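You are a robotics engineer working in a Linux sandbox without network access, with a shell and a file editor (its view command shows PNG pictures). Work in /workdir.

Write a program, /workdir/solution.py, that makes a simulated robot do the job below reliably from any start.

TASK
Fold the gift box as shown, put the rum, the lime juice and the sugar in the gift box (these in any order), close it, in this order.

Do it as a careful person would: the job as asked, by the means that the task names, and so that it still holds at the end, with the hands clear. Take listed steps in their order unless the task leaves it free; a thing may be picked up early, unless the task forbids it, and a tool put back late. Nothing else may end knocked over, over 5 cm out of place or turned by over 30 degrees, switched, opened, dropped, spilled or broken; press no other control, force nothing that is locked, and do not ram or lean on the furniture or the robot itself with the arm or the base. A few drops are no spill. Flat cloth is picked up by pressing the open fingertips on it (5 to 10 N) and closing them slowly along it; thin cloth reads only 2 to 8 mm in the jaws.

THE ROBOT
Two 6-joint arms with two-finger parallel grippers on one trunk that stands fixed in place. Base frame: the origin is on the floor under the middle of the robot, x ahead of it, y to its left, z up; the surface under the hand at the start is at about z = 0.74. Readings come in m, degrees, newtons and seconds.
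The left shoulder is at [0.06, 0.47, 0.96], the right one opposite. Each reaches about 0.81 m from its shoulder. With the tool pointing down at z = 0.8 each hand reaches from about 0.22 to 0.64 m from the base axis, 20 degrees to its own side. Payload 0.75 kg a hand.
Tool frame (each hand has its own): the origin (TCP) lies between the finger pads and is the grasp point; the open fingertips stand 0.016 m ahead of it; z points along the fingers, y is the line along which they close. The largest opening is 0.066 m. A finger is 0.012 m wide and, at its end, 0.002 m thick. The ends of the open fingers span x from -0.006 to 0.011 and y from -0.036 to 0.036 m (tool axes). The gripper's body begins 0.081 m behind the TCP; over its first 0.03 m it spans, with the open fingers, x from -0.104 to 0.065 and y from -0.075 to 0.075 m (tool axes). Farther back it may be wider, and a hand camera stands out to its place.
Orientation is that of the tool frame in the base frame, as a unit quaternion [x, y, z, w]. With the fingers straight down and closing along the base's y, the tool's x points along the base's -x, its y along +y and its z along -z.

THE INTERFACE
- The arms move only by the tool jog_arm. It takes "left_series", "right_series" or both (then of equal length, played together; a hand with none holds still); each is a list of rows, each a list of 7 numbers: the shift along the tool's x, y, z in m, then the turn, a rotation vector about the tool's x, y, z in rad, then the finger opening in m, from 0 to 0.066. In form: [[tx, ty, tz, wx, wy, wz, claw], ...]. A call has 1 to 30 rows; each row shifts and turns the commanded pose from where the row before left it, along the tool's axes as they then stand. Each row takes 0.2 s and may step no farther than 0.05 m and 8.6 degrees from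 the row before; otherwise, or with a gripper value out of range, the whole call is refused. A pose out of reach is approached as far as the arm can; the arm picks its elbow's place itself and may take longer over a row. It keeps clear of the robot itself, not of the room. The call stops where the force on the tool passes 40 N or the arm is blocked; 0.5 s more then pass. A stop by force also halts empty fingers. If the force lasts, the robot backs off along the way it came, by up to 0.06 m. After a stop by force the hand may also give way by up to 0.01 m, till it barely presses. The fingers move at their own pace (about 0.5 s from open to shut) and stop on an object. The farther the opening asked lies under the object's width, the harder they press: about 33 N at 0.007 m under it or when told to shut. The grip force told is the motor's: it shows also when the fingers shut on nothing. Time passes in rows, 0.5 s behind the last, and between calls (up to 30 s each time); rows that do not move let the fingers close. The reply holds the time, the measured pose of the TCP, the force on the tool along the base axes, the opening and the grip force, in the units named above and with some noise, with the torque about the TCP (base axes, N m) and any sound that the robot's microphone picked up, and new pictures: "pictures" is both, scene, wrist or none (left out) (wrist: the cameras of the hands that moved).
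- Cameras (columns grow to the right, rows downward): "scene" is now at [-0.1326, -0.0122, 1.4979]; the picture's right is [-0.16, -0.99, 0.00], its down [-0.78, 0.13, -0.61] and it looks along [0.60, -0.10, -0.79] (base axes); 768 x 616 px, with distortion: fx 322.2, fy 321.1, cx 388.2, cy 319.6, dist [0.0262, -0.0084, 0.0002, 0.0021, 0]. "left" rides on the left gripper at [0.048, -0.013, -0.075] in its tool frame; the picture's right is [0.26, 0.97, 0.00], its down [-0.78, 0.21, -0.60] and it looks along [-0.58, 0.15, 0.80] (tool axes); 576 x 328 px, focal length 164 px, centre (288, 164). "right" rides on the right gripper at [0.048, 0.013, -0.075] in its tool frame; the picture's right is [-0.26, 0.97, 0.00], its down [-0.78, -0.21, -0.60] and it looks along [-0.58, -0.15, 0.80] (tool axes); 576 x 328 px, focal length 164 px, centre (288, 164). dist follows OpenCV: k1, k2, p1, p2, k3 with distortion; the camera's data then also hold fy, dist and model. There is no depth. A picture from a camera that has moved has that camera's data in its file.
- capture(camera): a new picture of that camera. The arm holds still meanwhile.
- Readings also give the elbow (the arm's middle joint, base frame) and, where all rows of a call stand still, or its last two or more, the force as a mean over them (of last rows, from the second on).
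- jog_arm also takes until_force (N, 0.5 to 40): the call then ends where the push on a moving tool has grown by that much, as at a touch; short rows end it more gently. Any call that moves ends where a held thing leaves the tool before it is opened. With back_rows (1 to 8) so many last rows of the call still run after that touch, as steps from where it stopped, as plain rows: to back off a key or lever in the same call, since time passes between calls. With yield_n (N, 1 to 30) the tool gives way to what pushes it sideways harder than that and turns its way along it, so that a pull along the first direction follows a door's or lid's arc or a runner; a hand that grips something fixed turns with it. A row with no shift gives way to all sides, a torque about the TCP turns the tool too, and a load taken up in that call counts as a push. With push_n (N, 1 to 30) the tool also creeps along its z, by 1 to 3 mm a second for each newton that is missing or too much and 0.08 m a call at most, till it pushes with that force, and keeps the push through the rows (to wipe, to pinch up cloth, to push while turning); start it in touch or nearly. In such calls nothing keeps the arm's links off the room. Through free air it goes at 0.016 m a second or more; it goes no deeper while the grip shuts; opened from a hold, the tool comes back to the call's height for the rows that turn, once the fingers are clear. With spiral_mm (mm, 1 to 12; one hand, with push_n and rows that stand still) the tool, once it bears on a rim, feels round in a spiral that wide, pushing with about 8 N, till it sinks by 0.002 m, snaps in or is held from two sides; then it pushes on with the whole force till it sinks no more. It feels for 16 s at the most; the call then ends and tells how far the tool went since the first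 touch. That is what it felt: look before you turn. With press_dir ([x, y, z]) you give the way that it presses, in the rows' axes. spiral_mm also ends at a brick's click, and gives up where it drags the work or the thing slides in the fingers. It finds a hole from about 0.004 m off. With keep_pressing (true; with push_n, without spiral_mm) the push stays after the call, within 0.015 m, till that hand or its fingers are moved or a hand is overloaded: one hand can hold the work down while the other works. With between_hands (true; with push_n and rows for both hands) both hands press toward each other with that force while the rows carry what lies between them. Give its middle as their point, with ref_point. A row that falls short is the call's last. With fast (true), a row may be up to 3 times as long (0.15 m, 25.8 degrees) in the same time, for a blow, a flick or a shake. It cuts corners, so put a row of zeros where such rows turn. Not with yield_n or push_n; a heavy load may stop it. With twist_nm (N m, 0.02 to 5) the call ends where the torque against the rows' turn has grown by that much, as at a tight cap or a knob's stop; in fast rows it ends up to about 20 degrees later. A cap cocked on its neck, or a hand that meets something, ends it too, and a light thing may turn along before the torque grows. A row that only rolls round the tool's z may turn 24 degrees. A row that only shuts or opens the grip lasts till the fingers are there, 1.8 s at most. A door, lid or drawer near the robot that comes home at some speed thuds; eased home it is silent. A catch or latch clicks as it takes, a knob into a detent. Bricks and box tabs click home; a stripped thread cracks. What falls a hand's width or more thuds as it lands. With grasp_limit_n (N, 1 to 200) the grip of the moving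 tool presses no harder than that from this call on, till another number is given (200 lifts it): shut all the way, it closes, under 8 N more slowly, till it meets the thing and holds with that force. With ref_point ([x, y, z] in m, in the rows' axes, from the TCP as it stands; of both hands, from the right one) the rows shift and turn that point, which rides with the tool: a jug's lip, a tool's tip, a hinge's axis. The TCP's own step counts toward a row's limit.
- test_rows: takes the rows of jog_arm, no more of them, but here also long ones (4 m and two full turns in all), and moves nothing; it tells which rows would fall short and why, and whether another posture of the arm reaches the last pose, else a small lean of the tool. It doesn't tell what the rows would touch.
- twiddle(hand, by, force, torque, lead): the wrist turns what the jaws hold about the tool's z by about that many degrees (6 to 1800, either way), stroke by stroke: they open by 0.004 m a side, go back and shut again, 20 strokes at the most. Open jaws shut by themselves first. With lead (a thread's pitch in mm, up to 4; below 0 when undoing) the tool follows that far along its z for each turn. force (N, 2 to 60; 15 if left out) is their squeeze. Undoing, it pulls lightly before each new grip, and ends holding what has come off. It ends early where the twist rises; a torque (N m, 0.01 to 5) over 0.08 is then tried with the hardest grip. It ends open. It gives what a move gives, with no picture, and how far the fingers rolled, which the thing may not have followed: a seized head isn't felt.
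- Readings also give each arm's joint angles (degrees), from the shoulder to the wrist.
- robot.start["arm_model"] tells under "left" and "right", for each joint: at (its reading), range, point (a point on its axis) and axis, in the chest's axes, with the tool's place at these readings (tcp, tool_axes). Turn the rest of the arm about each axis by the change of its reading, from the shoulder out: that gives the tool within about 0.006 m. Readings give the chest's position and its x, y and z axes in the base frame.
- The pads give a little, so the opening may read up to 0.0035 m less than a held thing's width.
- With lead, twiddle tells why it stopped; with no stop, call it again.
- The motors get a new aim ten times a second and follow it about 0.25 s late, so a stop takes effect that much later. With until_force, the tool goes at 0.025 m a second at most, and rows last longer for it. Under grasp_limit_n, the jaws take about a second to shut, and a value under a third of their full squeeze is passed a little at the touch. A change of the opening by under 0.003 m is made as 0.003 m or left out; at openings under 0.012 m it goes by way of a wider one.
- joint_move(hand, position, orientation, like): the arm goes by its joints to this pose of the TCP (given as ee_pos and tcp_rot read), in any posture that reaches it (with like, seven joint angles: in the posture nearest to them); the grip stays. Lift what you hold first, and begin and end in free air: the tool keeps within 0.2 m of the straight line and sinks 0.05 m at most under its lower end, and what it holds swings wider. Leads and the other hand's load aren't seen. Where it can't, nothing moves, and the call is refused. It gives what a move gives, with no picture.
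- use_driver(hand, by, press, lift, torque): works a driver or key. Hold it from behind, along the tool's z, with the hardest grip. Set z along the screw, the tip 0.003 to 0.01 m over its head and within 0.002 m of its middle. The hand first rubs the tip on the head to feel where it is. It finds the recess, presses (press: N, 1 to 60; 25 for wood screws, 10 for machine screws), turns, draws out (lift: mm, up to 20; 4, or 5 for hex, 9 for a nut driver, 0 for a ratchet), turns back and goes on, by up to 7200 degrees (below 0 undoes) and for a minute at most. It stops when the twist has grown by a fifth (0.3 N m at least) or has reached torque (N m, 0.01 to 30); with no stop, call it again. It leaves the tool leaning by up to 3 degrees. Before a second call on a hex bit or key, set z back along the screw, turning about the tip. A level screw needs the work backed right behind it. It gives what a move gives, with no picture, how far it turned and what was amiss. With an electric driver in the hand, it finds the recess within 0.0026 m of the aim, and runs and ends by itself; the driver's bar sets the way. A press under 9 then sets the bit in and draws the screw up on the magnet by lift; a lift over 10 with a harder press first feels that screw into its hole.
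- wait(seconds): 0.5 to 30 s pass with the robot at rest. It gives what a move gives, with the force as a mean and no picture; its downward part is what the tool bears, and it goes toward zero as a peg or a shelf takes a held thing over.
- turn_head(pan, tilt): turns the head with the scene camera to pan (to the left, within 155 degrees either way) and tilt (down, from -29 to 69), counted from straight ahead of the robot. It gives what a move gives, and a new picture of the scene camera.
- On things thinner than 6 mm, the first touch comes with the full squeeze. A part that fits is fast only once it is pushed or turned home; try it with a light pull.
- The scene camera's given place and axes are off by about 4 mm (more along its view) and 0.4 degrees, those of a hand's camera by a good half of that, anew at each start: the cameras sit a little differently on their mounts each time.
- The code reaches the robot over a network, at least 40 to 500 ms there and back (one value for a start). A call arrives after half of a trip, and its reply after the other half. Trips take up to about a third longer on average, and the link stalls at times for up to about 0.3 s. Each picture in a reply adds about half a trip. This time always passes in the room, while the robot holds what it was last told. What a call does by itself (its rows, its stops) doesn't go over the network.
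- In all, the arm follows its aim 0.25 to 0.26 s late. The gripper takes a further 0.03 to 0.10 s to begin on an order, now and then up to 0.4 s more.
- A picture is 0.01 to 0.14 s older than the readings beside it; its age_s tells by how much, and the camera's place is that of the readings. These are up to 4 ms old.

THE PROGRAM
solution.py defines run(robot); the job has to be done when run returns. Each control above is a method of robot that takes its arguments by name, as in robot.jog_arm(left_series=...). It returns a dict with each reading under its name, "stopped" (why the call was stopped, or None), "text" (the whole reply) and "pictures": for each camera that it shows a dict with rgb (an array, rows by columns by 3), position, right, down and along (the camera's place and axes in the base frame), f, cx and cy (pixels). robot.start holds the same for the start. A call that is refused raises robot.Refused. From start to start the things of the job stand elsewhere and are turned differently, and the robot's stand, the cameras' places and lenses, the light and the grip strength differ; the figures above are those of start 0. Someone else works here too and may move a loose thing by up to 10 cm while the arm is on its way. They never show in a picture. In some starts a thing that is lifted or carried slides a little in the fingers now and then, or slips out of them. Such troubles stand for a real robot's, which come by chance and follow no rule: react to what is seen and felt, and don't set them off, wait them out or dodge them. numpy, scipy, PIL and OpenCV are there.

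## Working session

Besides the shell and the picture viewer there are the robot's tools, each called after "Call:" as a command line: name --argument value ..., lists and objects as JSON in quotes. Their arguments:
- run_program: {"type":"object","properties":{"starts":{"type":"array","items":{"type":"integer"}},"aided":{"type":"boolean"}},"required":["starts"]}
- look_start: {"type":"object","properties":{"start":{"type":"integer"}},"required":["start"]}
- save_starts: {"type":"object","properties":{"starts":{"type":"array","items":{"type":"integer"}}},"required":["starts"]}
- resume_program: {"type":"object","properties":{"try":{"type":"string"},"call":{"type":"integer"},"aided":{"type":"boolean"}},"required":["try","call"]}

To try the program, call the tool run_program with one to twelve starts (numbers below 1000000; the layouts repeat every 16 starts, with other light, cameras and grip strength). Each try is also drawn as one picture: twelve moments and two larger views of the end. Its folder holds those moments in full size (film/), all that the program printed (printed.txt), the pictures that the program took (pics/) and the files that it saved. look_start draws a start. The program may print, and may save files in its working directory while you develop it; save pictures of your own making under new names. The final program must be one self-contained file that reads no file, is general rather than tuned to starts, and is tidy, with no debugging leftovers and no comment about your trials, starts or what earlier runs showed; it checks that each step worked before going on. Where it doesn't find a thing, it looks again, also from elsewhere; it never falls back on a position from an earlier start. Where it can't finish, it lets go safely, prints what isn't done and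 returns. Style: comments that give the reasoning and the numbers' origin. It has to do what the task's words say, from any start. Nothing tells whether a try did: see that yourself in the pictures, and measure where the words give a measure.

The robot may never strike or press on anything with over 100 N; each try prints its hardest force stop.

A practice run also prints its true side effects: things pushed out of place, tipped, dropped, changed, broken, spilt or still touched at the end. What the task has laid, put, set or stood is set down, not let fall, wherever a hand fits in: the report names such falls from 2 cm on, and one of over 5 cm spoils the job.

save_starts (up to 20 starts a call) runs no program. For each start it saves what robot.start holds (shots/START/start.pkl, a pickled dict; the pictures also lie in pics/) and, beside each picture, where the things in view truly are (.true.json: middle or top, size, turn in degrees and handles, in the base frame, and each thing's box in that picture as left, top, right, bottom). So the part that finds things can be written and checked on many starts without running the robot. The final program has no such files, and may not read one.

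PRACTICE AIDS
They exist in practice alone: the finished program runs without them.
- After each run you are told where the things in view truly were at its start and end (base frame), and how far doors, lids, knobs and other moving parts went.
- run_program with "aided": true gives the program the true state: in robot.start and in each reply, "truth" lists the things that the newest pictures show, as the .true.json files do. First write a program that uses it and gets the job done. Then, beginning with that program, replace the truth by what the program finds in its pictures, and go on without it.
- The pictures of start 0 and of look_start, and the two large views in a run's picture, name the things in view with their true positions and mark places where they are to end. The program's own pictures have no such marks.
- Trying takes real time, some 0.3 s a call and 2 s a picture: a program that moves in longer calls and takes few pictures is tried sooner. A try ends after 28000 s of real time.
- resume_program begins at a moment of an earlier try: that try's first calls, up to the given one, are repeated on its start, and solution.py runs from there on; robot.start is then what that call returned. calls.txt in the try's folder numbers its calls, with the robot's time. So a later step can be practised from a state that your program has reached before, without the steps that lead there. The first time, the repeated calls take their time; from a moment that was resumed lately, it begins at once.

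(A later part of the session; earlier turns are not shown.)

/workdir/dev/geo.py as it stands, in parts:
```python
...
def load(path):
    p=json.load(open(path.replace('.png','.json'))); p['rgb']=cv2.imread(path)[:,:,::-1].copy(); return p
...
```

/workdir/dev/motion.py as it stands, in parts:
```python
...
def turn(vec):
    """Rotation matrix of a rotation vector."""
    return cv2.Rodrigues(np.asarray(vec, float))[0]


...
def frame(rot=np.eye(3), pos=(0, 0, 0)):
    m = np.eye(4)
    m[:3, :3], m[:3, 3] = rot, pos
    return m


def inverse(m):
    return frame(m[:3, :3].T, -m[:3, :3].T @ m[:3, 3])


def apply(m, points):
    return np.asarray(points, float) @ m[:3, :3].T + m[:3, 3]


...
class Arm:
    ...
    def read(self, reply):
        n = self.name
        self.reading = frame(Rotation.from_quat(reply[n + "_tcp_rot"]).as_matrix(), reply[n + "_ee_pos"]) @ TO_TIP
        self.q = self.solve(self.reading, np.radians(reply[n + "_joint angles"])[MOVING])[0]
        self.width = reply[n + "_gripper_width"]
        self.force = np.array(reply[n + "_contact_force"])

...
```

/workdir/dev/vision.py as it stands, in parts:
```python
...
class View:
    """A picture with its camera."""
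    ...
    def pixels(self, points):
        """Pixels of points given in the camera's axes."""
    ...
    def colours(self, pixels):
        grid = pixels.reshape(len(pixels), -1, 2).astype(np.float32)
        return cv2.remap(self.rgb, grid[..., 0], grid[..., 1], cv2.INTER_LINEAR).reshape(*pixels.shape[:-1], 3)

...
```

Call:
run_program --starts '[0,1,2,3,4,5,6,7]' --aided true

```text
start 0: the program ran to its end; ended at 102 s after 52 calls; force stops 0; side effects: none; picture: runs/077_start0/film.png
truly, at the start (base frame, m): gift box middle [0.375, -0.069, 0.741], turned -167.0 degrees; rum middle [0.313, 0.324, 0.751], turned 140.0 degrees; gift box inside top [0.375, -0.071, 0.743], turned -167.0 degrees; lime juice middle [0.274, -0.44, 0.75], turned -178.0 degrees; sugar middle [0.512, -0.509, 0.751], turned -35.0 degrees; gift box front wall middle [0.347, 0.051, 0.741], turned to -0.0 degrees (shut 90.0, open 0.0); gift box wall top middle [0.34, 0.08, 0.741], turned to -0.0 degrees (shut 90.0, open 0.0); gift box inner wall middle [0.334, 0.108, 0.741], turned to -0.0 degrees (shut 90.0, open 0.0); gift box left front ear middle [0.462, 0.076, 0.741], turned to -0.0 degrees (shut 90.0, open 0.0); gift box right front ear middle [0.232, 0.023, 0.741], turned to -0.0 degrees (shut 90.0, open 0.0); gift box lid flap middle [0.454, -0.415, 0.741], turned to 0.0 degrees (shut 90.0, open 0.0); gift box left side middle [0.49, -0.043, 0.741], turned to 0.0 degrees (shut 90.0, open 0.0); gift box right side middle [0.259, -0.096, 0.741], turned to 0.0 degrees (shut 90.0, open 0.0); gift box right lid wing middle [0.324, -0.332, 0.741], turned to 0.0 degrees (shut 90.0, open 0.0); gift box lid middle [0.429, -0.305, 0.741], turned to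 0.0 degrees (shut 90.0, open 0.0); gift box back wall middle [0.402, -0.19, 0.741], turned to -0.0 degrees (shut 90.0, open 0.0)
truly, at the end (base frame, m): gift box middle [0.375, -0.069, 0.741], turned -167.0 degrees; rum middle [0.313, 0.324, 0.751], turned 140.0 degrees; gift box inside top [0.375, -0.071, 0.743], turned -167.0 degrees; lime juice middle [0.274, -0.44, 0.75], turned -178.0 degrees; sugar middle [0.512, -0.509, 0.751], turned -35.0 degrees; gift box right lid wing middle [0.324, -0.332, 0.741], turned to 0.0 degrees (shut 90.0, open 0.0); gift box lid flap middle [0.454, -0.415, 0.741], turned to 0.0 degrees (shut 90.0, open 0.0); gift box lid middle [0.429, -0.305, 0.741], turned to 0.0 degrees (shut 90.0, open 0.0); gift box right back ear middle [0.287, -0.215, 0.741], turned to 0.0 degrees (shut 90.0, open 0.0); gift box back wall middle [0.402, -0.19, 0.741], turned to -0.0 degrees (shut 90.0, open 0.0); gift box left lid wing middle [0.535, -0.284, 0.741], turned to 0.0 degrees (shut 90.0, open 0.0); gift box inner wall middle [0.334, 0.108, 0.741], turned to -0.0 degrees (shut 90.0, open 0.0); gift box left back ear middle [0.517, -0.162, 0.741], turned to 0.0 degrees (shut 90.0, open 0.0); gift box right side middle [0.259, -0.096, 0.741], turned to 0.0 degrees (shut 90.0, open 0.0); gift box wall top middle [0.34, 0.08, 0.741], turned to -0.0 degrees (shut 90.0, open 0.0); gift box left front ear middle [0.462, 0.076, 0.741], turned to -0.0 degrees (shut 90.0, open 0.0)
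truly, parts that move: gift box front wall turns from 90 (shut) to 0 (open) degrees: -0 at the start, -0 to -0 on the way, -0 at the end; gift box wall top turns from 90 (shut) to 0 (open) degrees: -0 at the start, -0 to -0 on the way, -0 at the end; gift box inner wall turns from 90 (shut) to 0 (open) degrees: -0 at the start, -0 to -0 on the way, -0 at the end; gift box left front ear turns from 90 (shut) to 0 (open) degrees: -0 at the start, -0 to -0 on the way, -0 at the end; gift box right front ear turns from 90 (shut) to 0 (open) degrees: -0 at the start, -0 to -0 on the way, -0 at the end; gift box lid flap turns from 90 (shut) to 0 (open) degrees: 0 at the start, 0 to 0 on the way, 0 at the end; gift box left side turns from 90 (shut) to 0 (open) degrees: 0 at the start, 0 to 0 on the way, 0 at the end; gift box right side turns from 90 (shut) to 0 (open) degrees: 0 at the start, 0 to 0 on the way, 0 at the end
   look ('scene', 327, 344, 0.6, True) err [ 4.5 -2.9] -0.2
search True
   look ('left', 234, 259, 0.4, True) err [ 4.1 -2. ] -0.2
   look ('left', 279, 311, 1.0, True) err [ 3.1 -3. ] -0.1
   look ('left', 237, 250, 1.3, True) err [ 3.1 -1.6] -0.1
   look ('right', 181, 218, 1.4, True) err [ 3.6 -1.6] -0.0

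start 1: the program ran to its end; ended at 98 s after 52 calls; force stops 0; side effects: none; picture: runs/077_start1/film.png
truly, at the start (base frame, m): gift box middle [0.311, 0.087, 0.741], turned -170.0 degrees; rum middle [0.401, 0.343, 0.751], turned 69.0 degrees; gift box inside top [0.311, 0.086, 0.743], turned -170.0 degrees; lime juice middle [0.532, -0.341, 0.75], turned 23.0 degrees; sugar middle [0.294, -0.395, 0.751], turned 91.0 degrees; gift box lid flap middle [0.376, -0.262, 0.741], turned to 0.0 degrees (shut 90.0, open 0.0); gift box lid middle [0.355, -0.15, 0.741], turned to 0.0 degrees (shut 90.0, open 0.0); gift box right lid wing middle [0.249, -0.173, 0.741], turned to 0.0 degrees (shut 90.0, open 0.0); gift box right side middle [0.195, 0.066, 0.741], turned to 0.0 degrees (shut 90.0, open 0.0); gift box left lid wing middle [0.462, -0.134, 0.741], turned to 0.0 degrees (shut 90.0, open 0.0); gift box front wall middle [0.288, 0.208, 0.741], turned to -0.0 degrees (shut 90.0, open 0.0); gift box back wall middle [0.333, -0.034, 0.741], turned to -0.0 degrees (shut 90.0, open 0.0); gift box right front ear middle [0.173, 0.186, 0.741], turned to -0.0 degrees (shut 90.0, open 0.0); gift box wall top middle [0.283, 0.238, 0.741], turned to -0.0 degrees (shut 90.0, open 0.0); gift box left side middle [0.427, 0.109, 0.741], turned to 0.0 degrees (shut 90.0, open 0.0); gift box right back ear middle [0.217, -0.055, 0.741], turned to 0.0 degrees (shut 90.0, open 0.0)
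truly, at the end (base frame, m): gift box middle [0.311, 0.087, 0.741], turned -170.0 degrees; rum middle [0.401, 0.343, 0.751], turned 69.0 degrees; gift box inside top [0.311, 0.086, 0.743], turned -170.0 degrees; lime juice middle [0.532, -0.341, 0.75], turned 23.0 degrees; sugar middle [0.294, -0.395, 0.751], turned 91.0 degrees; gift box inner wall middle [0.278, 0.267, 0.741], turned to -0.0 degrees (shut 90.0, open 0.0); gift box lid flap middle [0.376, -0.262, 0.741], turned to 0.0 degrees (shut 90.0, open 0.0); gift box wall top middle [0.283, 0.238, 0.741], turned to -0.0 degrees (shut 90.0, open 0.0); gift box left front ear middle [0.405, 0.229, 0.741], turned to -0.0 degrees (shut 90.0, open 0.0); gift box front wall middle [0.288, 0.208, 0.741], turned to -0.0 degrees (shut 90.0, open 0.0); gift box right lid wing middle [0.249, -0.173, 0.741], turned to 0.0 degrees (shut 90.0, open 0.0); gift box lid middle [0.355, -0.15, 0.741], turned to 0.0 degrees (shut 90.0, open 0.0); gift box left lid wing middle [0.462, -0.134, 0.741], turned to 0.0 degrees (shut 90.0, open 0.0); gift box left side middle [0.427, 0.109, 0.741], turned to 0.0 degrees (shut 90.0, open 0.0); gift box right side middle [0.195, 0.066, 0.741], turned to 0.0 degrees (shut 90.0, open 0.0); gift box right back ear middle [0.217, -0.055, 0.741], turned to 0.0 degrees (shut 90.0, open 0.0)
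truly, parts that move: gift box lid flap turns from 90 (shut) to 0 (open) degrees: 0 at the start, 0 to 0 on the way, 0 at the end; gift box lid turns from 90 (shut) to 0 (open) degrees: 0 at the start, 0 to 0 on the way, 0 at the end; gift box right lid wing turns from 90 (shut) to 0 (open) degrees: 0 at the start, 0 to 0 on the way, 0 at the end; gift box right side turns from 90 (shut) to 0 (open) degrees: 0 at the start, 0 to 0 on the way, 0 at the end; gift box left lid wing turns from 90 (shut) to 0 (open) degrees: 0 at the start, 0 to 0 on the way, 0 at the end; gift box front wall turns from 90 (shut) to 0 (open) degrees: -0 at the start, -0 to -0 on the way, -0 at the end; gift box back wall turns from 90 (shut) to 0 (open) degrees: -0 at the start, -0 to -0 on the way, -0 at the end; gift box right front ear turns from 90 (shut) to 0 (open) degrees: -0 at the start, -0 to -0 on the way, -0 at the end
search True
   look ('left', 186, 258, 1.3, True) err [0.6 4.3] 0.4
   look ('left', 178, 188, 1.0, True) err [0.  5.7] 0.4
   look ('left', 127, 140, 0.9, True) err [-1.1  5.8] 0.5
   look ('left', 165, 207, 1.2, True) err [-0.1  4.7] 0.4
   look ('left', 158, 176, 0.5, True) err [-0.4  4.6] 0.4
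   look ('right', 215, 305, 1.2, True) err [1.  5.1] 0.6
   look ('right', 217, 276, 1.6, True) err [0.7 5.2] 0.6
   look ('right', 203, 217, 1.0, True) err [0.4 4.9] 0.5
   look ('right', 117, 136, 1.4, True) err [1.1 4.5] 0.6
   look ('right', 184, 220, 1.6, True) err [1.5 4.9] 0.7
   look ('right', 178, 183, 0.4, True) err [1.7 4.7] 0.7
   look ('scene', 259, 301, 0.3, True) err [1.7 4.7] 0.7

start 2: the program ran to its end; ended at 113 s after 52 calls; force stops 0; side effects: none; picture: runs/077_start2/film.png
truly, at the start (base frame, m): gift box middle [0.467, 0.046, 0.741], turned -170.0 degrees; rum middle [0.461, 0.421, 0.751], turned 130.0 degrees; gift box inside top [0.467, 0.044, 0.743], turned -170.0 degrees; lime juice middle [0.501, -0.428, 0.75], turned -160.0 degrees; sugar middle [0.352, -0.358, 0.751], turned 93.0 degrees; gift box right front ear middle [0.329, 0.146, 0.741], turned to -0.0 degrees (shut 90.0, open 0.0); gift box right lid wing middle [0.403, -0.214, 0.741], turned to 0.0 degrees (shut 90.0, open 0.0); gift box right side middle [0.351, 0.025, 0.741], turned to 0.0 degrees (shut 90.0, open 0.0); gift box right back ear middle [0.372, -0.096, 0.741], turned to 0.0 degrees (shut 90.0, open 0.0); gift box lid middle [0.509, -0.192, 0.741], turned to 0.0 degrees (shut 90.0, open 0.0); gift box front wall middle [0.446, 0.167, 0.741], turned to -0.0 degrees (shut 90.0, open 0.0); gift box wall top middle [0.44, 0.196, 0.741], turned to -0.0 degrees (shut 90.0, open 0.0); gift box inner wall middle [0.435, 0.225, 0.741], turned to -0.0 degrees (shut 90.0, open 0.0); gift box lid flap middle [0.528, -0.304, 0.741], turned to 0.0 degrees (shut 90.0, open 0.0); gift box back wall middle [0.488, -0.076, 0.741], turned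 to -0.0 degrees (shut 90.0, open 0.0); gift box left lid wing middle [0.616, -0.177, 0.741], turned to 0.0 degrees (shut 90.0, open 0.0)
truly, at the end (base frame, m): gift box middle [0.467, 0.046, 0.741], turned -170.0 degrees; rum middle [0.461, 0.421, 0.751], turned 130.0 degrees; gift box inside top [0.467, 0.044, 0.743], turned -170.0 degrees; lime juice middle [0.501, -0.428, 0.75], turned -160.0 degrees; sugar middle [0.352, -0.358, 0.751], turned 93.0 degrees; gift box inner wall middle [0.435, 0.225, 0.741], turned to -0.0 degrees (shut 90.0, open 0.0); gift box right lid wing middle [0.403, -0.214, 0.741], turned to 0.0 degrees (shut 90.0, open 0.0); gift box lid flap middle [0.528, -0.304, 0.741], turned to 0.0 degrees (shut 90.0, open 0.0); gift box wall top middle [0.44, 0.196, 0.741], turned to -0.0 degrees (shut 90.0, open 0.0); gift box right front ear middle [0.329, 0.146, 0.741], turned to -0.0 degrees (shut 90.0, open 0.0); gift box front wall middle [0.446, 0.167, 0.741], turned to -0.0 degrees (shut 90.0, open 0.0); gift box lid middle [0.509, -0.192, 0.741], turned to 0.0 degrees (shut 90.0, open 0.0); gift box left front ear middle [0.562, 0.187, 0.741], turned to -0.0 degrees (shut 90.0, open 0.0); gift box right back ear middle [0.372, -0.096, 0.741], turned to 0.0 degrees (shut 90.0, open 0.0); gift box left lid wing middle [0.616, -0.177, 0.741], turned to 0.0 degrees (shut 90.0, open 0.0); gift box back wall middle [0.488, -0.076, 0.741], turned to -0.0 degrees (shut 90.0, open 0.0)
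truly, parts that move: gift box right front ear turns from 90 (shut) to 0 (open) degrees: -0 at the start, -0 to -0 on the way, -0 at the end; gift box right lid wing turns from 90 (shut) to 0 (open) degrees: 0 at the start, 0 to 0 on the way, 0 at the end; gift box right side turns from 90 (shut) to 0 (open) degrees: 0 at the start, 0 to 0 on the way, 0 at the end; gift box right back ear turns from 90 (shut) to 0 (open) degrees: 0 at the start, 0 to 0 on the way, 0 at the end; gift box lid turns from 90 (shut) to 0 (open) degrees: 0 at the start, 0 to 0 on the way, 0 at the end; gift box front wall turns from 90 (shut) to 0 (open) degrees: -0 at the start, -0 to -0 on the way, -0 at the end; gift box wall top turns from 90 (shut) to 0 (open) degrees: -0 at the start, -0 to -0 on the way, -0 at the end; gift box inner wall turns from 90 (shut) to 0 (open) degrees: -0 at the start, -0 to -0 on the way, -0 at the end
   look ('scene', 346, 347, 0.9, True) err [ 7.2 -5.1] -0.1
search True
   look ('left', 74, 231, 3.0, False) err [ 7.2 -5.1] -0.1
   look ('left', 95, 289, 0.7, False) err [ 7.2 -5.1] -0.1
   look ('left', 173, 187, 1.9, True) err [ 4.6 -1.9] 0.1
   look ('left', 122, 145, 1.4, True) err [ 2.5 -4.5] 0.3
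   look ('left', 114, 253, 1.5, True) err [ 1.  -3.3] 0.4
   look ('left', 190, 198, 1.1, True) err [-0.3 -3.6] 0.6
   look ('right', 198, 289, 1.0, True) err [ 0.6 -3.1] 0.7

start 3: the program ran to its end; ended at 131 s after 53 calls; force stops 0; side effects: none; picture: runs/077_start3/film.png
truly, at the start (base frame, m): gift box middle [0.406, 0.18, 0.741], turned -170.0 degrees; rum middle [0.437, 0.473, 0.751], turned 61.0 degrees; gift box inside top [0.406, 0.178, 0.743], turned -170.0 degrees; lime juice middle [0.546, -0.368, 0.75], turned 36.0 degrees; sugar middle [0.319, -0.218, 0.751], turned -130.0 degrees; gift box right lid wing middle [0.343, -0.08, 0.741], turned to 0.0 degrees (shut 90.0, open 0.0); gift box lid middle [0.448, -0.058, 0.741], turned to 0.0 degrees (shut 90.0, open 0.0); gift box right back ear middle [0.311, 0.039, 0.741], turned to 0.0 degrees (shut 90.0, open 0.0); gift box right side middle [0.29, 0.159, 0.741], turned to 0.0 degrees (shut 90.0, open 0.0); gift box lid flap middle [0.468, -0.169, 0.741], turned to 0.0 degrees (shut 90.0, open 0.0); gift box front wall middle [0.384, 0.301, 0.741], turned to -0.0 degrees (shut 90.0, open 0.0); gift box back wall middle [0.428, 0.059, 0.741], turned to -0.0 degrees (shut 90.0, open 0.0); gift box right front ear middle [0.268, 0.28, 0.741], turned to -0.0 degrees (shut 90.0, open 0.0); gift box wall top middle [0.379, 0.331, 0.741], turned to -0.0 degrees (shut 90.0, open 0.0); gift box left side middle [0.522, 0.201, 0.741], turned to 0.0 degrees (shut 90.0, open 0.0); gift box inner wall middle [0.374, 0.36, 0.741], turned to -0.0 degrees (shut 90.0, open 0.0)
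truly, at the end (base frame, m): gift box middle [0.406, 0.18, 0.741], turned -170.0 degrees; rum middle [0.437, 0.473, 0.751], turned 61.0 degrees; gift box inside top [0.406, 0.178, 0.743], turned -170.0 degrees; lime juice middle [0.546, -0.368, 0.75], turned 36.0 degrees; sugar middle [0.319, -0.218, 0.751], turned -130.0 degrees; gift box inner wall middle [0.374, 0.36, 0.741], turned to -0.0 degrees (shut 90.0, open 0.0); gift box wall top middle [0.379, 0.331, 0.741], turned to -0.0 degrees (shut 90.0, open 0.0); gift box front wall middle [0.384, 0.301, 0.741], turned to -0.0 degrees (shut 90.0, open 0.0); gift box right front ear middle [0.268, 0.28, 0.741], turned to -0.0 degrees (shut 90.0, open 0.0); gift box left front ear middle [0.501, 0.321, 0.741], turned to -0.0 degrees (shut 90.0, open 0.0); gift box right side middle [0.29, 0.159, 0.741], turned to 0.0 degrees (shut 90.0, open 0.0); gift box lid flap middle [0.468, -0.169, 0.741], turned to 0.0 degrees (shut 90.0, open 0.0); gift box left side middle [0.522, 0.201, 0.741], turned to 0.0 degrees (shut 90.0, open 0.0); gift box right lid wing middle [0.343, -0.08, 0.741], turned to 0.0 degrees (shut 90.0, open 0.0); gift box back wall middle [0.428, 0.059, 0.741], turned to -0.0 degrees (shut 90.0, open 0.0); gift box right back ear middle [0.311, 0.039, 0.741], turned to 0.0 degrees (shut 90.0, open 0.0)
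truly, parts that move: gift box right lid wing turns from 90 (shut) to 0 (open) degrees: 0 at the start, 0 to 0 on the way, 0 at the end; gift box lid turns from 90 (shut) to 0 (open) degrees: 0 at the start, 0 to 0 on the way, 0 at the end; gift box right back ear turns from 90 (shut) to 0 (open) degrees: 0 at the start, 0 to 0 on the way, 0 at the end; gift box right side turns from 90 (shut) to 0 (open) degrees: 0 at the start, 0 to 0 on the way, 0 at the end; gift box lid flap turns from 90 (shut) to 0 (open) degrees: 0 at the start, 0 to 0 on the way, 0 at the end; gift box front wall turns from 90 (shut) to 0 (open) degrees: -0 at the start, -0 to -0 on the way, -0 at the end; gift box back wall turns from 90 (shut) to 0 (open) degrees: -0 at the start, -0 to -0 on the way, -0 at the end; gift box right front ear turns from 90 (shut) to 0 (open) degrees: -0 at the start, -0 to -0 on the way, -0 at the end
   look ('scene', 331, 349, 0.8, True) err [ 3.4 -6.8] 0.2
search True
   look ('left', 188, 215, 1.1, True) err [ 3.3 -3.1] 0.2
   look ('left', 153, 179, 1.7, True) err [ 3.4 -0.5] 0.1
   look ('left', 135, 169, 1.5, True) err [3.5 0.9] 0.1
   look ('left', 153, 193, 0.4, True) err [3.2 1.2] 0.1

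start 4: the program ran to its end; ended at 110 s after 52 calls; force stops 0; side effects: none; picture: runs/077_start4/film.png
truly, at the start (base frame, m): gift box middle [0.354, 0.116, 0.741], turned -160.0 degrees; rum middle [0.667, 0.346, 0.751], turned 132.0 degrees; gift box inside top [0.354, 0.115, 0.743], turned -160.0 degrees; lime juice middle [0.549, -0.358, 0.75], turned 116.0 degrees; sugar middle [0.424, -0.319, 0.751], turned -66.0 degrees; gift box front wall middle [0.312, 0.232, 0.741], turned to -0.0 degrees (shut 90.0, open 0.0); gift box wall top middle [0.301, 0.26, 0.741], turned to -0.0 degrees (shut 90.0, open 0.0); gift box right side middle [0.242, 0.076, 0.741], turned to 0.0 degrees (shut 90.0, open 0.0); gift box right front ear middle [0.201, 0.191, 0.741], turned to -0.0 degrees (shut 90.0, open 0.0); gift box inner wall middle [0.291, 0.288, 0.741], turned to 0.0 degrees (shut 90.0, open 0.0); gift box left side middle [0.465, 0.157, 0.741], turned to 0.0 degrees (shut 90.0, open 0.0); gift box left front ear middle [0.423, 0.272, 0.741], turned to -0.0 degrees (shut 90.0, open 0.0); gift box back wall middle [0.396, 0.0, 0.741], turned to -0.0 degrees (shut 90.0, open 0.0); gift box right lid wing middle [0.336, -0.151, 0.741], turned to 0.0 degrees (shut 90.0, open 0.0); gift box right back ear middle [0.284, -0.039, 0.741], turned to 0.0 degrees (shut 90.0, open 0.0); gift box lid flap middle [0.474, -0.217, 0.741], turned to 0.0 degrees (shut 90.0, open 0.0)
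truly, at the end (base frame, m): gift box middle [0.354, 0.116, 0.741], turned -160.0 degrees; rum middle [0.667, 0.346, 0.751], turned 132.0 degrees; gift box inside top [0.354, 0.115, 0.743], turned -160.0 degrees; lime juice middle [0.549, -0.358, 0.75], turned 116.0 degrees; sugar middle [0.424, -0.319, 0.751], turned -66.0 degrees; gift box inner wall middle [0.291, 0.288, 0.741], turned to 0.0 degrees (shut 90.0, open 0.0); gift box wall top middle [0.301, 0.26, 0.741], turned to -0.0 degrees (shut 90.0, open 0.0); gift box left front ear middle [0.423, 0.272, 0.741], turned to -0.0 degrees (shut 90.0, open 0.0); gift box front wall middle [0.312, 0.232, 0.741], turned to -0.0 degrees (shut 90.0, open 0.0); gift box lid flap middle [0.474, -0.217, 0.741], turned to 0.0 degrees (shut 90.0, open 0.0); gift box right front ear middle [0.201, 0.191, 0.741], turned to -0.0 degrees (shut 90.0, open 0.0); gift box right lid wing middle [0.336, -0.151, 0.741], turned to 0.0 degrees (shut 90.0, open 0.0); gift box left side middle [0.465, 0.157, 0.741], turned to 0.0 degrees (shut 90.0, open 0.0); gift box lid middle [0.436, -0.111, 0.741], turned to 0.0 degrees (shut 90.0, open 0.0); gift box right side middle [0.242, 0.076, 0.741], turned to 0.0 degrees (shut 90.0, open 0.0)
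truly, parts that move: gift box front wall turns from 90 (shut) to 0 (open) degrees: -0 at the start, -0 to -0 on the way, -0 at the end; gift box wall top turns from 90 (shut) to 0 (open) degrees: -0 at the start, -0 to -0 on the way, -0 at the end; gift box right side turns from 90 (shut) to 0 (open) degrees: 0 at the start, 0 to 0 on the way, 0 at the end; gift box right front ear turns from 90 (shut) to 0 (open) degrees: -0 at the start, -0 to -0 on the way, -0 at the end; gift box inner wall turns from 90 (shut) to 0 (open) degrees: 0 at the start, 0 to 0 on the way, 0 at the end; gift box left side turns from 90 (shut) to 0 (open) degrees: 0 at the start, 0 to 0 on the way, 0 at the end; gift box left front ear turns from 90 (shut) to 0 (open) degrees: -0 at the start, -0 to -0 on the way, -0 at the end; gift box back wall turns from 90 (shut) to 0 (open) degrees: -0 at the start, -0 to -0 on the way, -0 at the end
   look ('scene', 292, 348, 1.2, True) err [5.6 4.7] 0.4
search True
   look ('left', 203, 261, 1.7, True) err [5.1 4.9] 0.3
   look ('left', 214, 243, 1.4, True) err [3.4 3.7] 0.4
   look ('left', 161, 180, 1.3, True) err [2.3 4.8] 0.5
   look ('left', 121, 147, 1.2, True) err [1.4 5.5] 0.6
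   look ('left', 175, 191, 0.8, True) err [0.9 5.8] 0.6
   look ('left', 154, 185, 0.9, True) err [0.1 5.5] 0.7
   look ('right', 212, 263, 1.0, True) err [-0.7  5.2] 0.6
   look ('right', 300, 330, 2.2, True) err [-1.5  5.3] 0.5
   look ('right', 220, 233, 1.2, True) err [-1.5  5. ] 0.5
   look ('right', 128, 151, 1.3, True) err [-1.5  5.4] 0.5
   look ('right', 189, 206, 1.8, True) err [-2.9  4.7] 0.3
   look ('right', 195, 203, 1.2, True) err [-3.   3.9] 0.3
   look ('scene', 288, 348, 0.6, True) err [-2.7  3.9] 0.3

start 5: the program ran to its end; ended at 103 s after 52 calls; force stops 0; side effects: none; picture: runs/077_start5/film.png
truly, at the start (base frame, m): gift box middle [0.308, 0.027, 0.741], turned 162.0 degrees; rum middle [0.582, 0.317, 0.751], turned -109.0 degrees; gift box inside top [0.308, 0.026, 0.743], turned 162.0 degrees; lime juice middle [0.564, -0.332, 0.75], turned -9.0 degrees; sugar middle [0.34, -0.358, 0.751], turned -97.0 degrees; gift box front wall middle [0.347, 0.144, 0.741], turned to -0.0 degrees (shut 90.0, open 0.0); gift box left lid wing middle [0.333, -0.239, 0.741], turned to 0.0 degrees (shut 90.0, open 0.0); gift box wall top middle [0.357, 0.172, 0.741], turned to -0.0 degrees (shut 90.0, open 0.0); gift box inner wall middle [0.366, 0.2, 0.741], turned to -0.0 degrees (shut 90.0, open 0.0); gift box right front ear middle [0.235, 0.181, 0.741], turned to -0.0 degrees (shut 90.0, open 0.0); gift box left front ear middle [0.459, 0.106, 0.741], turned to -0.0 degrees (shut 90.0, open 0.0); gift box left back ear middle [0.382, -0.126, 0.741], turned to 0.0 degrees (shut 90.0, open 0.0); gift box lid middle [0.232, -0.202, 0.741], turned to 0.0 degrees (shut 90.0, open 0.0); gift box right side middle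 [0.196, 0.064, 0.741], turned to 0.0 degrees (shut 90.0, open 0.0); gift box left side middle [0.42, -0.01, 0.741], turned to 0.0 degrees (shut 90.0, open 0.0); gift box lid flap middle [0.196, -0.309, 0.741], turned to 0.0 degrees (shut 90.0, open 0.0)
truly, at the end (base frame, m): gift box middle [0.308, 0.027, 0.741], turned 162.0 degrees; rum middle [0.536, 0.289, 0.751], turned -112.0 degrees; gift box inside top [0.308, 0.026, 0.743], turned 162.0 degrees; lime juice middle [0.564, -0.332, 0.75], turned -9.0 degrees; sugar middle [0.34, -0.358, 0.751], turned -97.0 degrees; gift box lid flap middle [0.196, -0.309, 0.741], turned to 0.0 degrees (shut 90.0, open 0.0); gift box left lid wing middle [0.333, -0.239, 0.741], turned to 0.0 degrees (shut 90.0, open 0.0); gift box inner wall middle [0.366, 0.2, 0.741], turned to -0.0 degrees (shut 90.0, open 0.0); gift box lid middle [0.232, -0.202, 0.741], turned to 0.0 degrees (shut 90.0, open 0.0); gift box wall top middle [0.357, 0.172, 0.741], turned to -0.0 degrees (shut 90.0, open 0.0); gift box right front ear middle [0.235, 0.181, 0.741], turned to -0.0 degrees (shut 90.0, open 0.0); gift box front wall middle [0.347, 0.144, 0.741], turned to -0.0 degrees (shut 90.0, open 0.0); gift box left back ear middle [0.382, -0.126, 0.741], turned to 0.0 degrees (shut 90.0, open 0.0); gift box left front ear middle [0.459, 0.106, 0.741], turned to -0.0 degrees (shut 90.0, open 0.0); gift box back wall middle [0.269, -0.09, 0.741], turned to -0.0 degrees (shut 90.0, open 0.0); gift box right side middle [0.196, 0.064, 0.741], turned to 0.0 degrees (shut 90.0, open 0.0)
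truly, parts that move: gift box front wall turns from 90 (shut) to 0 (open) degrees: -0 at the start, -0 to -0 on the way, -0 at the end; gift box left lid wing turns from 90 (shut) to 0 (open) degrees: 0 at the start, 0 to 0 on the way, 0 at the end; gift box wall top turns from 90 (shut) to 0 (open) degrees: -0 at the start, -0 to -0 on the way, -0 at the end; gift box inner wall turns from 90 (shut) to 0 (open) degrees: -0 at the start, -0 to -0 on the way, -0 at the end; gift box right front ear turns from 90 (shut) to 0 (open) degrees: -0 at the start, -0 to -0 on the way, -0 at the end; gift box left front ear turns from 90 (shut) to 0 (open) degrees: -0 at the start, -0 to -0 on the way, -0 at the end; gift box left back ear turns from 90 (shut) to 0 (open) degrees: 0 at the start, 0 to 0 on the way, 0 at the end; gift box lid turns from 90 (shut) to 0 (open) degrees: 0 at the start, 0 to 0 on the way, 0 at the end
   look ('scene', 211, 300, 0.9, True) err [12.8  1.6] -0.3
search True
   look ('left', 144, 244, 1.7, True) err [ 9.6 -0.3] -0.1
   look ('left', 191, 210, 2.1, True) err [6.4 0.3] -0.0
   look ('left', 140, 164, 1.3, True) err [5.6 0.4] 0.0
   look ('left', 94, 104, 1.3, True) err [5.  0.4] 0.1

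start 6: the program ran to its end; ended at 107 s after 52 calls; force stops 0; side effects: none; picture: runs/077_start6/film.png
truly, at the start (base frame, m): gift box middle [0.31, -0.081, 0.741], turned 162.0 degrees; rum middle [0.446, 0.311, 0.751], turned 176.0 degrees; gift box inside top [0.31, -0.082, 0.743], turned 162.0 degrees; lime juice middle [0.476, -0.393, 0.75], turned -163.0 degrees; sugar middle [0.368, -0.46, 0.751], turned -113.0 degrees; gift box left lid wing middle [0.339, -0.347, 0.741], turned to 0.0 degrees (shut 90.0, open 0.0); gift box lid middle [0.237, -0.31, 0.741], turned to 0.0 degrees (shut 90.0, open 0.0); gift box lid flap middle [0.202, -0.418, 0.741], turned to 0.0 degrees (shut 90.0, open 0.0); gift box left back ear middle [0.385, -0.233, 0.741], turned to 0.0 degrees (shut 90.0, open 0.0); gift box front wall middle [0.348, 0.037, 0.741], turned to -0.0 degrees (shut 90.0, open 0.0); gift box wall top middle [0.357, 0.065, 0.741], turned to -0.0 degrees (shut 90.0, open 0.0); gift box right front ear middle [0.235, 0.072, 0.741], turned to -0.0 degrees (shut 90.0, open 0.0); gift box inner wall middle [0.366, 0.093, 0.741], turned to -0.0 degrees (shut 90.0, open 0.0); gift box right side middle [0.198, -0.045, 0.741], turned to 0.0 degrees (shut 90.0, open 0.0); gift box back wall middle [0.273, -0.198, 0.741], turned to -0.0 degrees (shut 90.0, open 0.0); gift box left front ear middle [0.46, 0.0, 0.741], turned to -0.0 degrees (shut 90.0, open 0.0)
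truly, at the end (base frame, m): gift box middle [0.31, -0.081, 0.741], turned 162.0 degrees; rum middle [0.446, 0.311, 0.751], turned 176.0 degrees; gift box inside top [0.31, -0.082, 0.743], turned 162.0 degrees; lime juice middle [0.476, -0.393, 0.75], turned -163.0 degrees; sugar middle [0.368, -0.46, 0.751], turned -113.0 degrees; gift box left lid wing middle [0.339, -0.347, 0.741], turned to 0.0 degrees (shut 90.0, open 0.0); gift box lid flap middle [0.202, -0.418, 0.741], turned to 0.0 degrees (shut 90.0, open 0.0); gift box lid middle [0.237, -0.31, 0.741], turned to 0.0 degrees (shut 90.0, open 0.0); gift box left back ear middle [0.385, -0.233, 0.741], turned to 0.0 degrees (shut 90.0, open 0.0); gift box back wall middle [0.273, -0.198, 0.741], turned to -0.0 degrees (shut 90.0, open 0.0); gift box left side middle [0.423, -0.117, 0.741], turned to 0.0 degrees (shut 90.0, open 0.0); gift box inner wall middle [0.366, 0.093, 0.741], turned to -0.0 degrees (shut 90.0, open 0.0); gift box wall top middle [0.357, 0.065, 0.741], turned to -0.0 degrees (shut 90.0, open 0.0); gift box right front ear middle [0.235, 0.072, 0.741], turned to -0.0 degrees (shut 90.0, open 0.0)
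truly, parts that move: gift box left lid wing turns from 90 (shut) to 0 (open) degrees: 0 at the start, 0 to 0 on the way, 0 at the end; gift box lid turns from 90 (shut) to 0 (open) degrees: 0 at the start, 0 to 0 on the way, 0 at the end; gift box lid flap turns from 90 (shut) to 0 (open) degrees: 0 at the start, 0 to 0 on the way, 0 at the end; gift box left back ear turns from 90 (shut) to 0 (open) degrees: 0 at the start, 0 to 0 on the way, 0 at the end; gift box front wall turns from 90 (shut) to 0 (open) degrees: -0 at the start, -0 to -0 on the way, -0 at the end; gift box wall top turns from 90 (shut) to 0 (open) degrees: -0 at the start, -0 to -0 on the way, -0 at the end; gift box right front ear turns from 90 (shut) to 0 (open) degrees: -0 at the start, -0 to -0 on the way, -0 at the end; gift box inner wall turns from 90 (shut) to 0 (open) degrees: -0 at the start, -0 to -0 on the way, -0 at the end
   look ('scene', 213, 254, 0.6, True) err [5.  8.1] 0.2
search True
   look ('left', 136, 265, 1.1, True) err [5.1 5.1] 0.2

start 7: the program ran to its end; ended at 112 s after 52 calls; force stops 0; side effects: none; picture: runs/077_start7/film.png
truly, at the start (base frame, m): gift box middle [0.445, 0.128, 0.741], turned 160.0 degrees; rum middle [0.425, 0.418, 0.751], turned 18.0 degrees; gift box inside top [0.445, 0.126, 0.743], turned 160.0 degrees; lime juice middle [0.71, -0.382, 0.75], turned 52.0 degrees; sugar middle [0.423, -0.338, 0.751], turned 54.0 degrees; gift box right side middle [0.334, 0.168, 0.741], turned to 0.0 degrees (shut 90.0, open 0.0); gift box right front ear middle [0.376, 0.283, 0.741], turned to -0.0 degrees (shut 90.0, open 0.0); gift box front wall middle [0.487, 0.244, 0.741], turned to -0.0 degrees (shut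 90.0, open 0.0); gift box lid flap middle [0.324, -0.206, 0.741], turned to 0.0 degrees (shut 90.0, open 0.0); gift box lid middle [0.363, -0.099, 0.741], turned to 0.0 degrees (shut 90.0, open 0.0); gift box right back ear middle [0.293, 0.053, 0.741], turned to 0.0 degrees (shut 90.0, open 0.0); gift box wall top middle [0.497, 0.272, 0.741], turned to -0.0 degrees (shut 90.0, open 0.0); gift box right lid wing middle [0.26, -0.066, 0.741], turned to 0.0 degrees (shut 90.0, open 0.0); gift box back wall middle [0.403, 0.012, 0.741], turned to -0.0 degrees (shut 90.0, open 0.0); gift box inner wall middle [0.507, 0.299, 0.741], turned to -0.0 degrees (shut 90.0, open 0.0); gift box left lid wing middle [0.463, -0.139, 0.741], turned to 0.0 degrees (shut 90.0, open 0.0)
truly, at the end (base frame, m): gift box middle [0.445, 0.128, 0.741], turned 160.0 degrees; rum middle [0.425, 0.418, 0.751], turned 18.0 degrees; gift box inside top [0.445, 0.126, 0.743], turned 160.0 degrees; lime juice middle [0.71, -0.382, 0.75], turned 52.0 degrees; sugar middle [0.423, -0.338, 0.751], turned 54.0 degrees; gift box right front ear middle [0.376, 0.283, 0.741], turned to -0.0 degrees (shut 90.0, open 0.0); gift box inner wall middle [0.507, 0.299, 0.741], turned to -0.0 degrees (shut 90.0, open 0.0); gift box lid flap middle [0.324, -0.206, 0.741], turned to 0.0 degrees (shut 90.0, open 0.0); gift box wall top middle [0.497, 0.272, 0.741], turned to -0.0 degrees (shut 90.0, open 0.0); gift box front wall middle [0.487, 0.244, 0.741], turned to -0.0 degrees (shut 90.0, open 0.0); gift box right side middle [0.334, 0.168, 0.741], turned to 0.0 degrees (shut 90.0, open 0.0); gift box left lid wing middle [0.463, -0.139, 0.741], turned to 0.0 degrees (shut 90.0, open 0.0); gift box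 lid middle [0.363, -0.099, 0.741], turned to 0.0 degrees (shut 90.0, open 0.0); gift box left front ear middle [0.598, 0.203, 0.741], turned to -0.0 degrees (shut 90.0, open 0.0); gift box right lid wing middle [0.26, -0.066, 0.741], turned to 0.0 degrees (shut 90.0, open 0.0); gift box right back ear middle [0.293, 0.053, 0.741], turned to 0.0 degrees (shut 90.0, open 0.0)
truly, parts that move: gift box right side turns from 90 (shut) to 0 (open) degrees: 0 at the start, 0 to 0 on the way, 0 at the end; gift box right front ear turns from 90 (shut) to 0 (open) degrees: -0 at the start, -0 to -0 on the way, -0 at the end; gift box front wall turns from 90 (shut) to 0 (open) degrees: -0 at the start, -0 to -0 on the way, -0 at the end; gift box lid flap turns from 90 (shut) to 0 (open) degrees: 0 at the start, 0 to 0 on the way, 0 at the end; gift box lid turns from 90 (shut) to 0 (open) degrees: 0 at the start, 0 to 0 on the way, 0 at the end; gift box right back ear turns from 90 (shut) to 0 (open) degrees: 0 at the start, 0 to 0 on the way, 0 at the end; gift box wall top turns from 90 (shut) to 0 (open) degrees: -0 at the start, -0 to -0 on the way, -0 at the end; gift box right lid wing turns from 90 (shut) to 0 (open) degrees: 0 at the start, 0 to 0 on the way, 0 at the end
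   look ('scene', 345, 348, 0.4, True) err [ 2.4 -4.2] -0.0
search True
   look ('left', 220, 235, 1.2, True) err [ 0.6 -3.1] 0.0
   look ('left', 250, 300, 1.0, True) err [-0.2 -3.6] 0.1
   look ('left', 169, 183, 0.7, True) err [ 0.3 -4.7] 0.1
   look ('left', 145, 169, 0.5, True) err [ 0.  -4.9] 0.1
   look ('left', 168, 184, 0.7, True) err [ 0.9 -5.4] 0.1
   look ('left', 162, 175, 1.3, True) err [ 1.2 -5.3] 0.1
   look ('right', 190, 217, 1.7, True) err [ 1.2 -4. ] 0.2
   look ('right', 247, 277, 1.1, True) err [ 0.6 -4.1] 0.1
```

```bash
cd /workdir; python3 -c "
from PIL import Image
import pickle
W=Image.new('RGB',(6*320,8*182))
for i in range(8):
    D=pickle.load(open('runs/077_start%d/data.pkl'%i,'rb'))
    for k,d in enumerate(D[1:]): W.paste(Image.fromarray(d['pic']['rgb']).rotate(180).resize((320,182),Image.LANCZOS),(320*k,182*i))
W.save('/tmp/a.png'); print(D[0]['T']['rum'],D[0]['T']['lime juice'],D[0]['T']['sugar']); print([n for n in D[0]['T'] if 'gift' not in n])"
```

```text
{'name': 'rum', 'centre': [0.425, 0.418, 0.751], 'size': [0.052, 0.125, 0.022], 'yaw': 18.0, 'tilt': 0, 'foot_top_z': [0.74, 0.762]} {'name': 'lime juice', 'centre': [0.71, -0.382, 0.75], 'size': [0.044, 0.105, 0.02], 'yaw': 52.0, 'tilt': 0, 'foot_top_z': [0.74, 0.76]} {'name': 'sugar', 'centre': [0.423, -0.338, 0.751], 'size': [0.05, 0.07, 0.022], 'yaw': 54.0, 'tilt': 0, 'foot_top_z': [0.74, 0.762]}
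['rum', 'lime juice', 'sugar']
```

View /tmp/a.png

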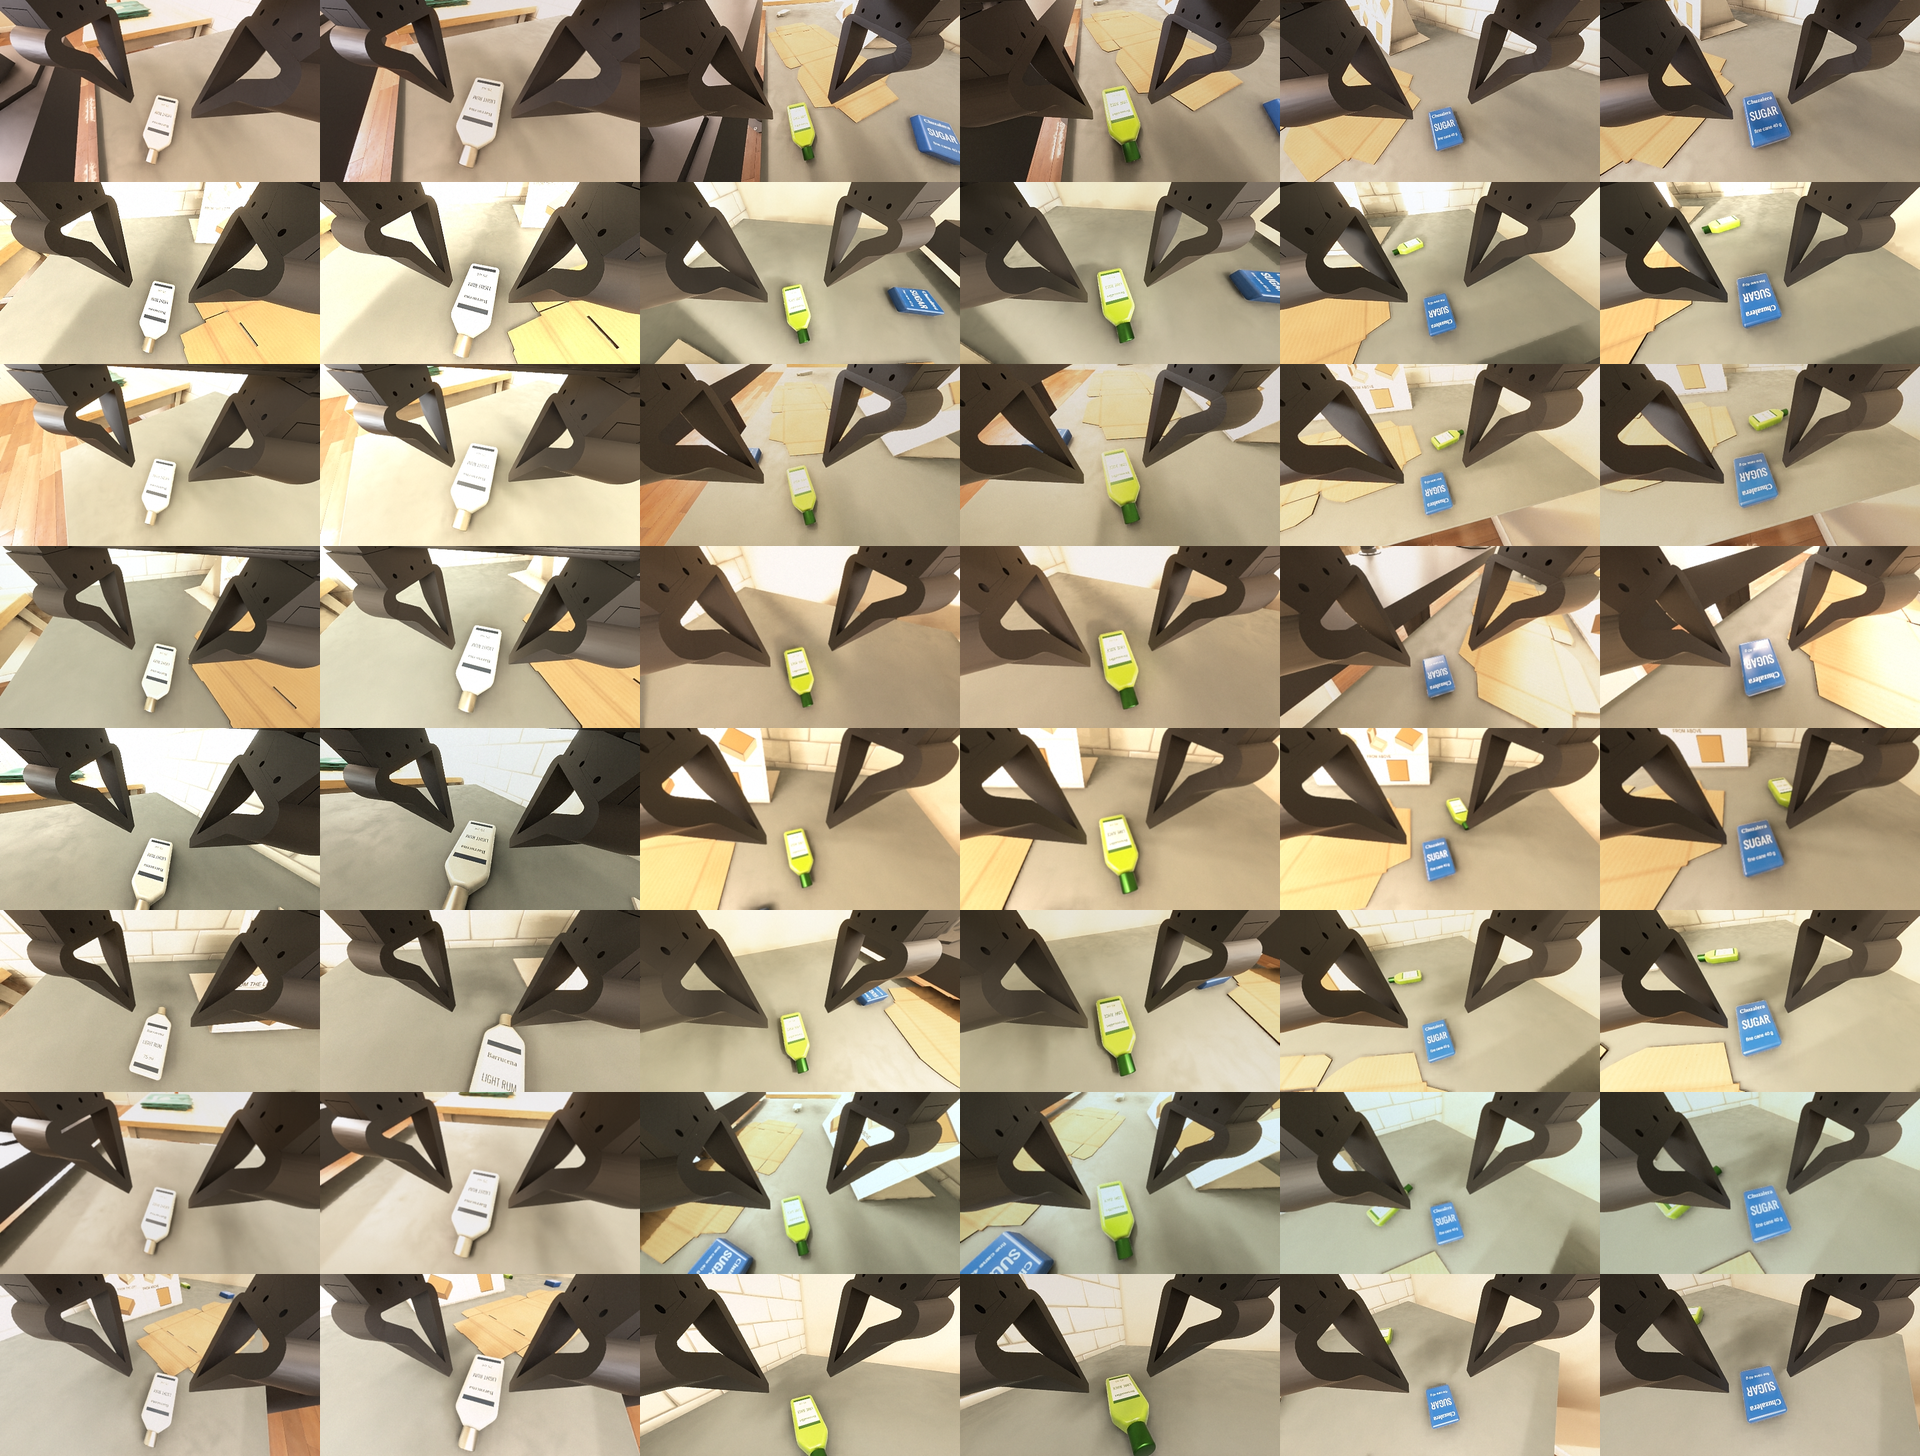

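```bash
cd /workdir; cat > dev/it0.py <<'E'
import pickle,numpy as np
exec(open('/workdir/dev/motion.py').read()+open('/workdir/dev/vision.py').read())
from PIL import Image
S=2.0
g=np.stack(np.meshgrid(np.arange(-45,45,1/S),np.arange(80,-80,-1/S)),-1)/1000
rows=[]
for n in ('rum','lime juice','sugar'):
    ims=[]
    for i in range(8):
        D=pickle.load(open('/workdir/runs/077_start%d/data.pkl'%i,'rb'))
        d=[d for d in D if d['tag']==n][1 if i<4 else 0]; t=d['T'][n]; v=View(d['pic']); v.rgb=d['pic']['rgb'].astype(np.float32)
        m=frame(turn([0,0,np.radians(t['yaw'])]),[*t['centre'][:2],t['foot_top_z'][1]])
        im=v.colours(v.pixels(apply(inverse(d['camera'])@m,np.dstack([g,0*g[...,0]])))).clip(0,255).astype(np.uint8)
        im[::20,::2]=(255,0,0) if i==0 else im[::20,::2]
        im[160,::3]=(255,0,0); im[::3,90]=(255,0,0)
        ims.append(im)
    for i in (1,4):
        D=pickle.load(open('/workdir/runs/077_start%d/data.pkl'%i,'rb')); d=D[0];t=d['T'][n]; v=View(d['pic']); v.rgb=d['pic']['rgb'].astype(np.float32)
        m=frame(turn([0,0,np.radians(t['yaw'])]),[*t['centre'][:2],t['foot_top_z'][1]])
        ims.append(v.colours(v.pixels(apply(inverse(d['camera'])@m,np.dstack([g,0*g[...,0]])))).clip(0,255).astype(np.uint8))
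    rows.append(np.hstack(ims))
Image.fromarray(np.vstack(rows)).save('/tmp/a.png')
E
python3 dev/it0.py
```

```text
(no output)
```

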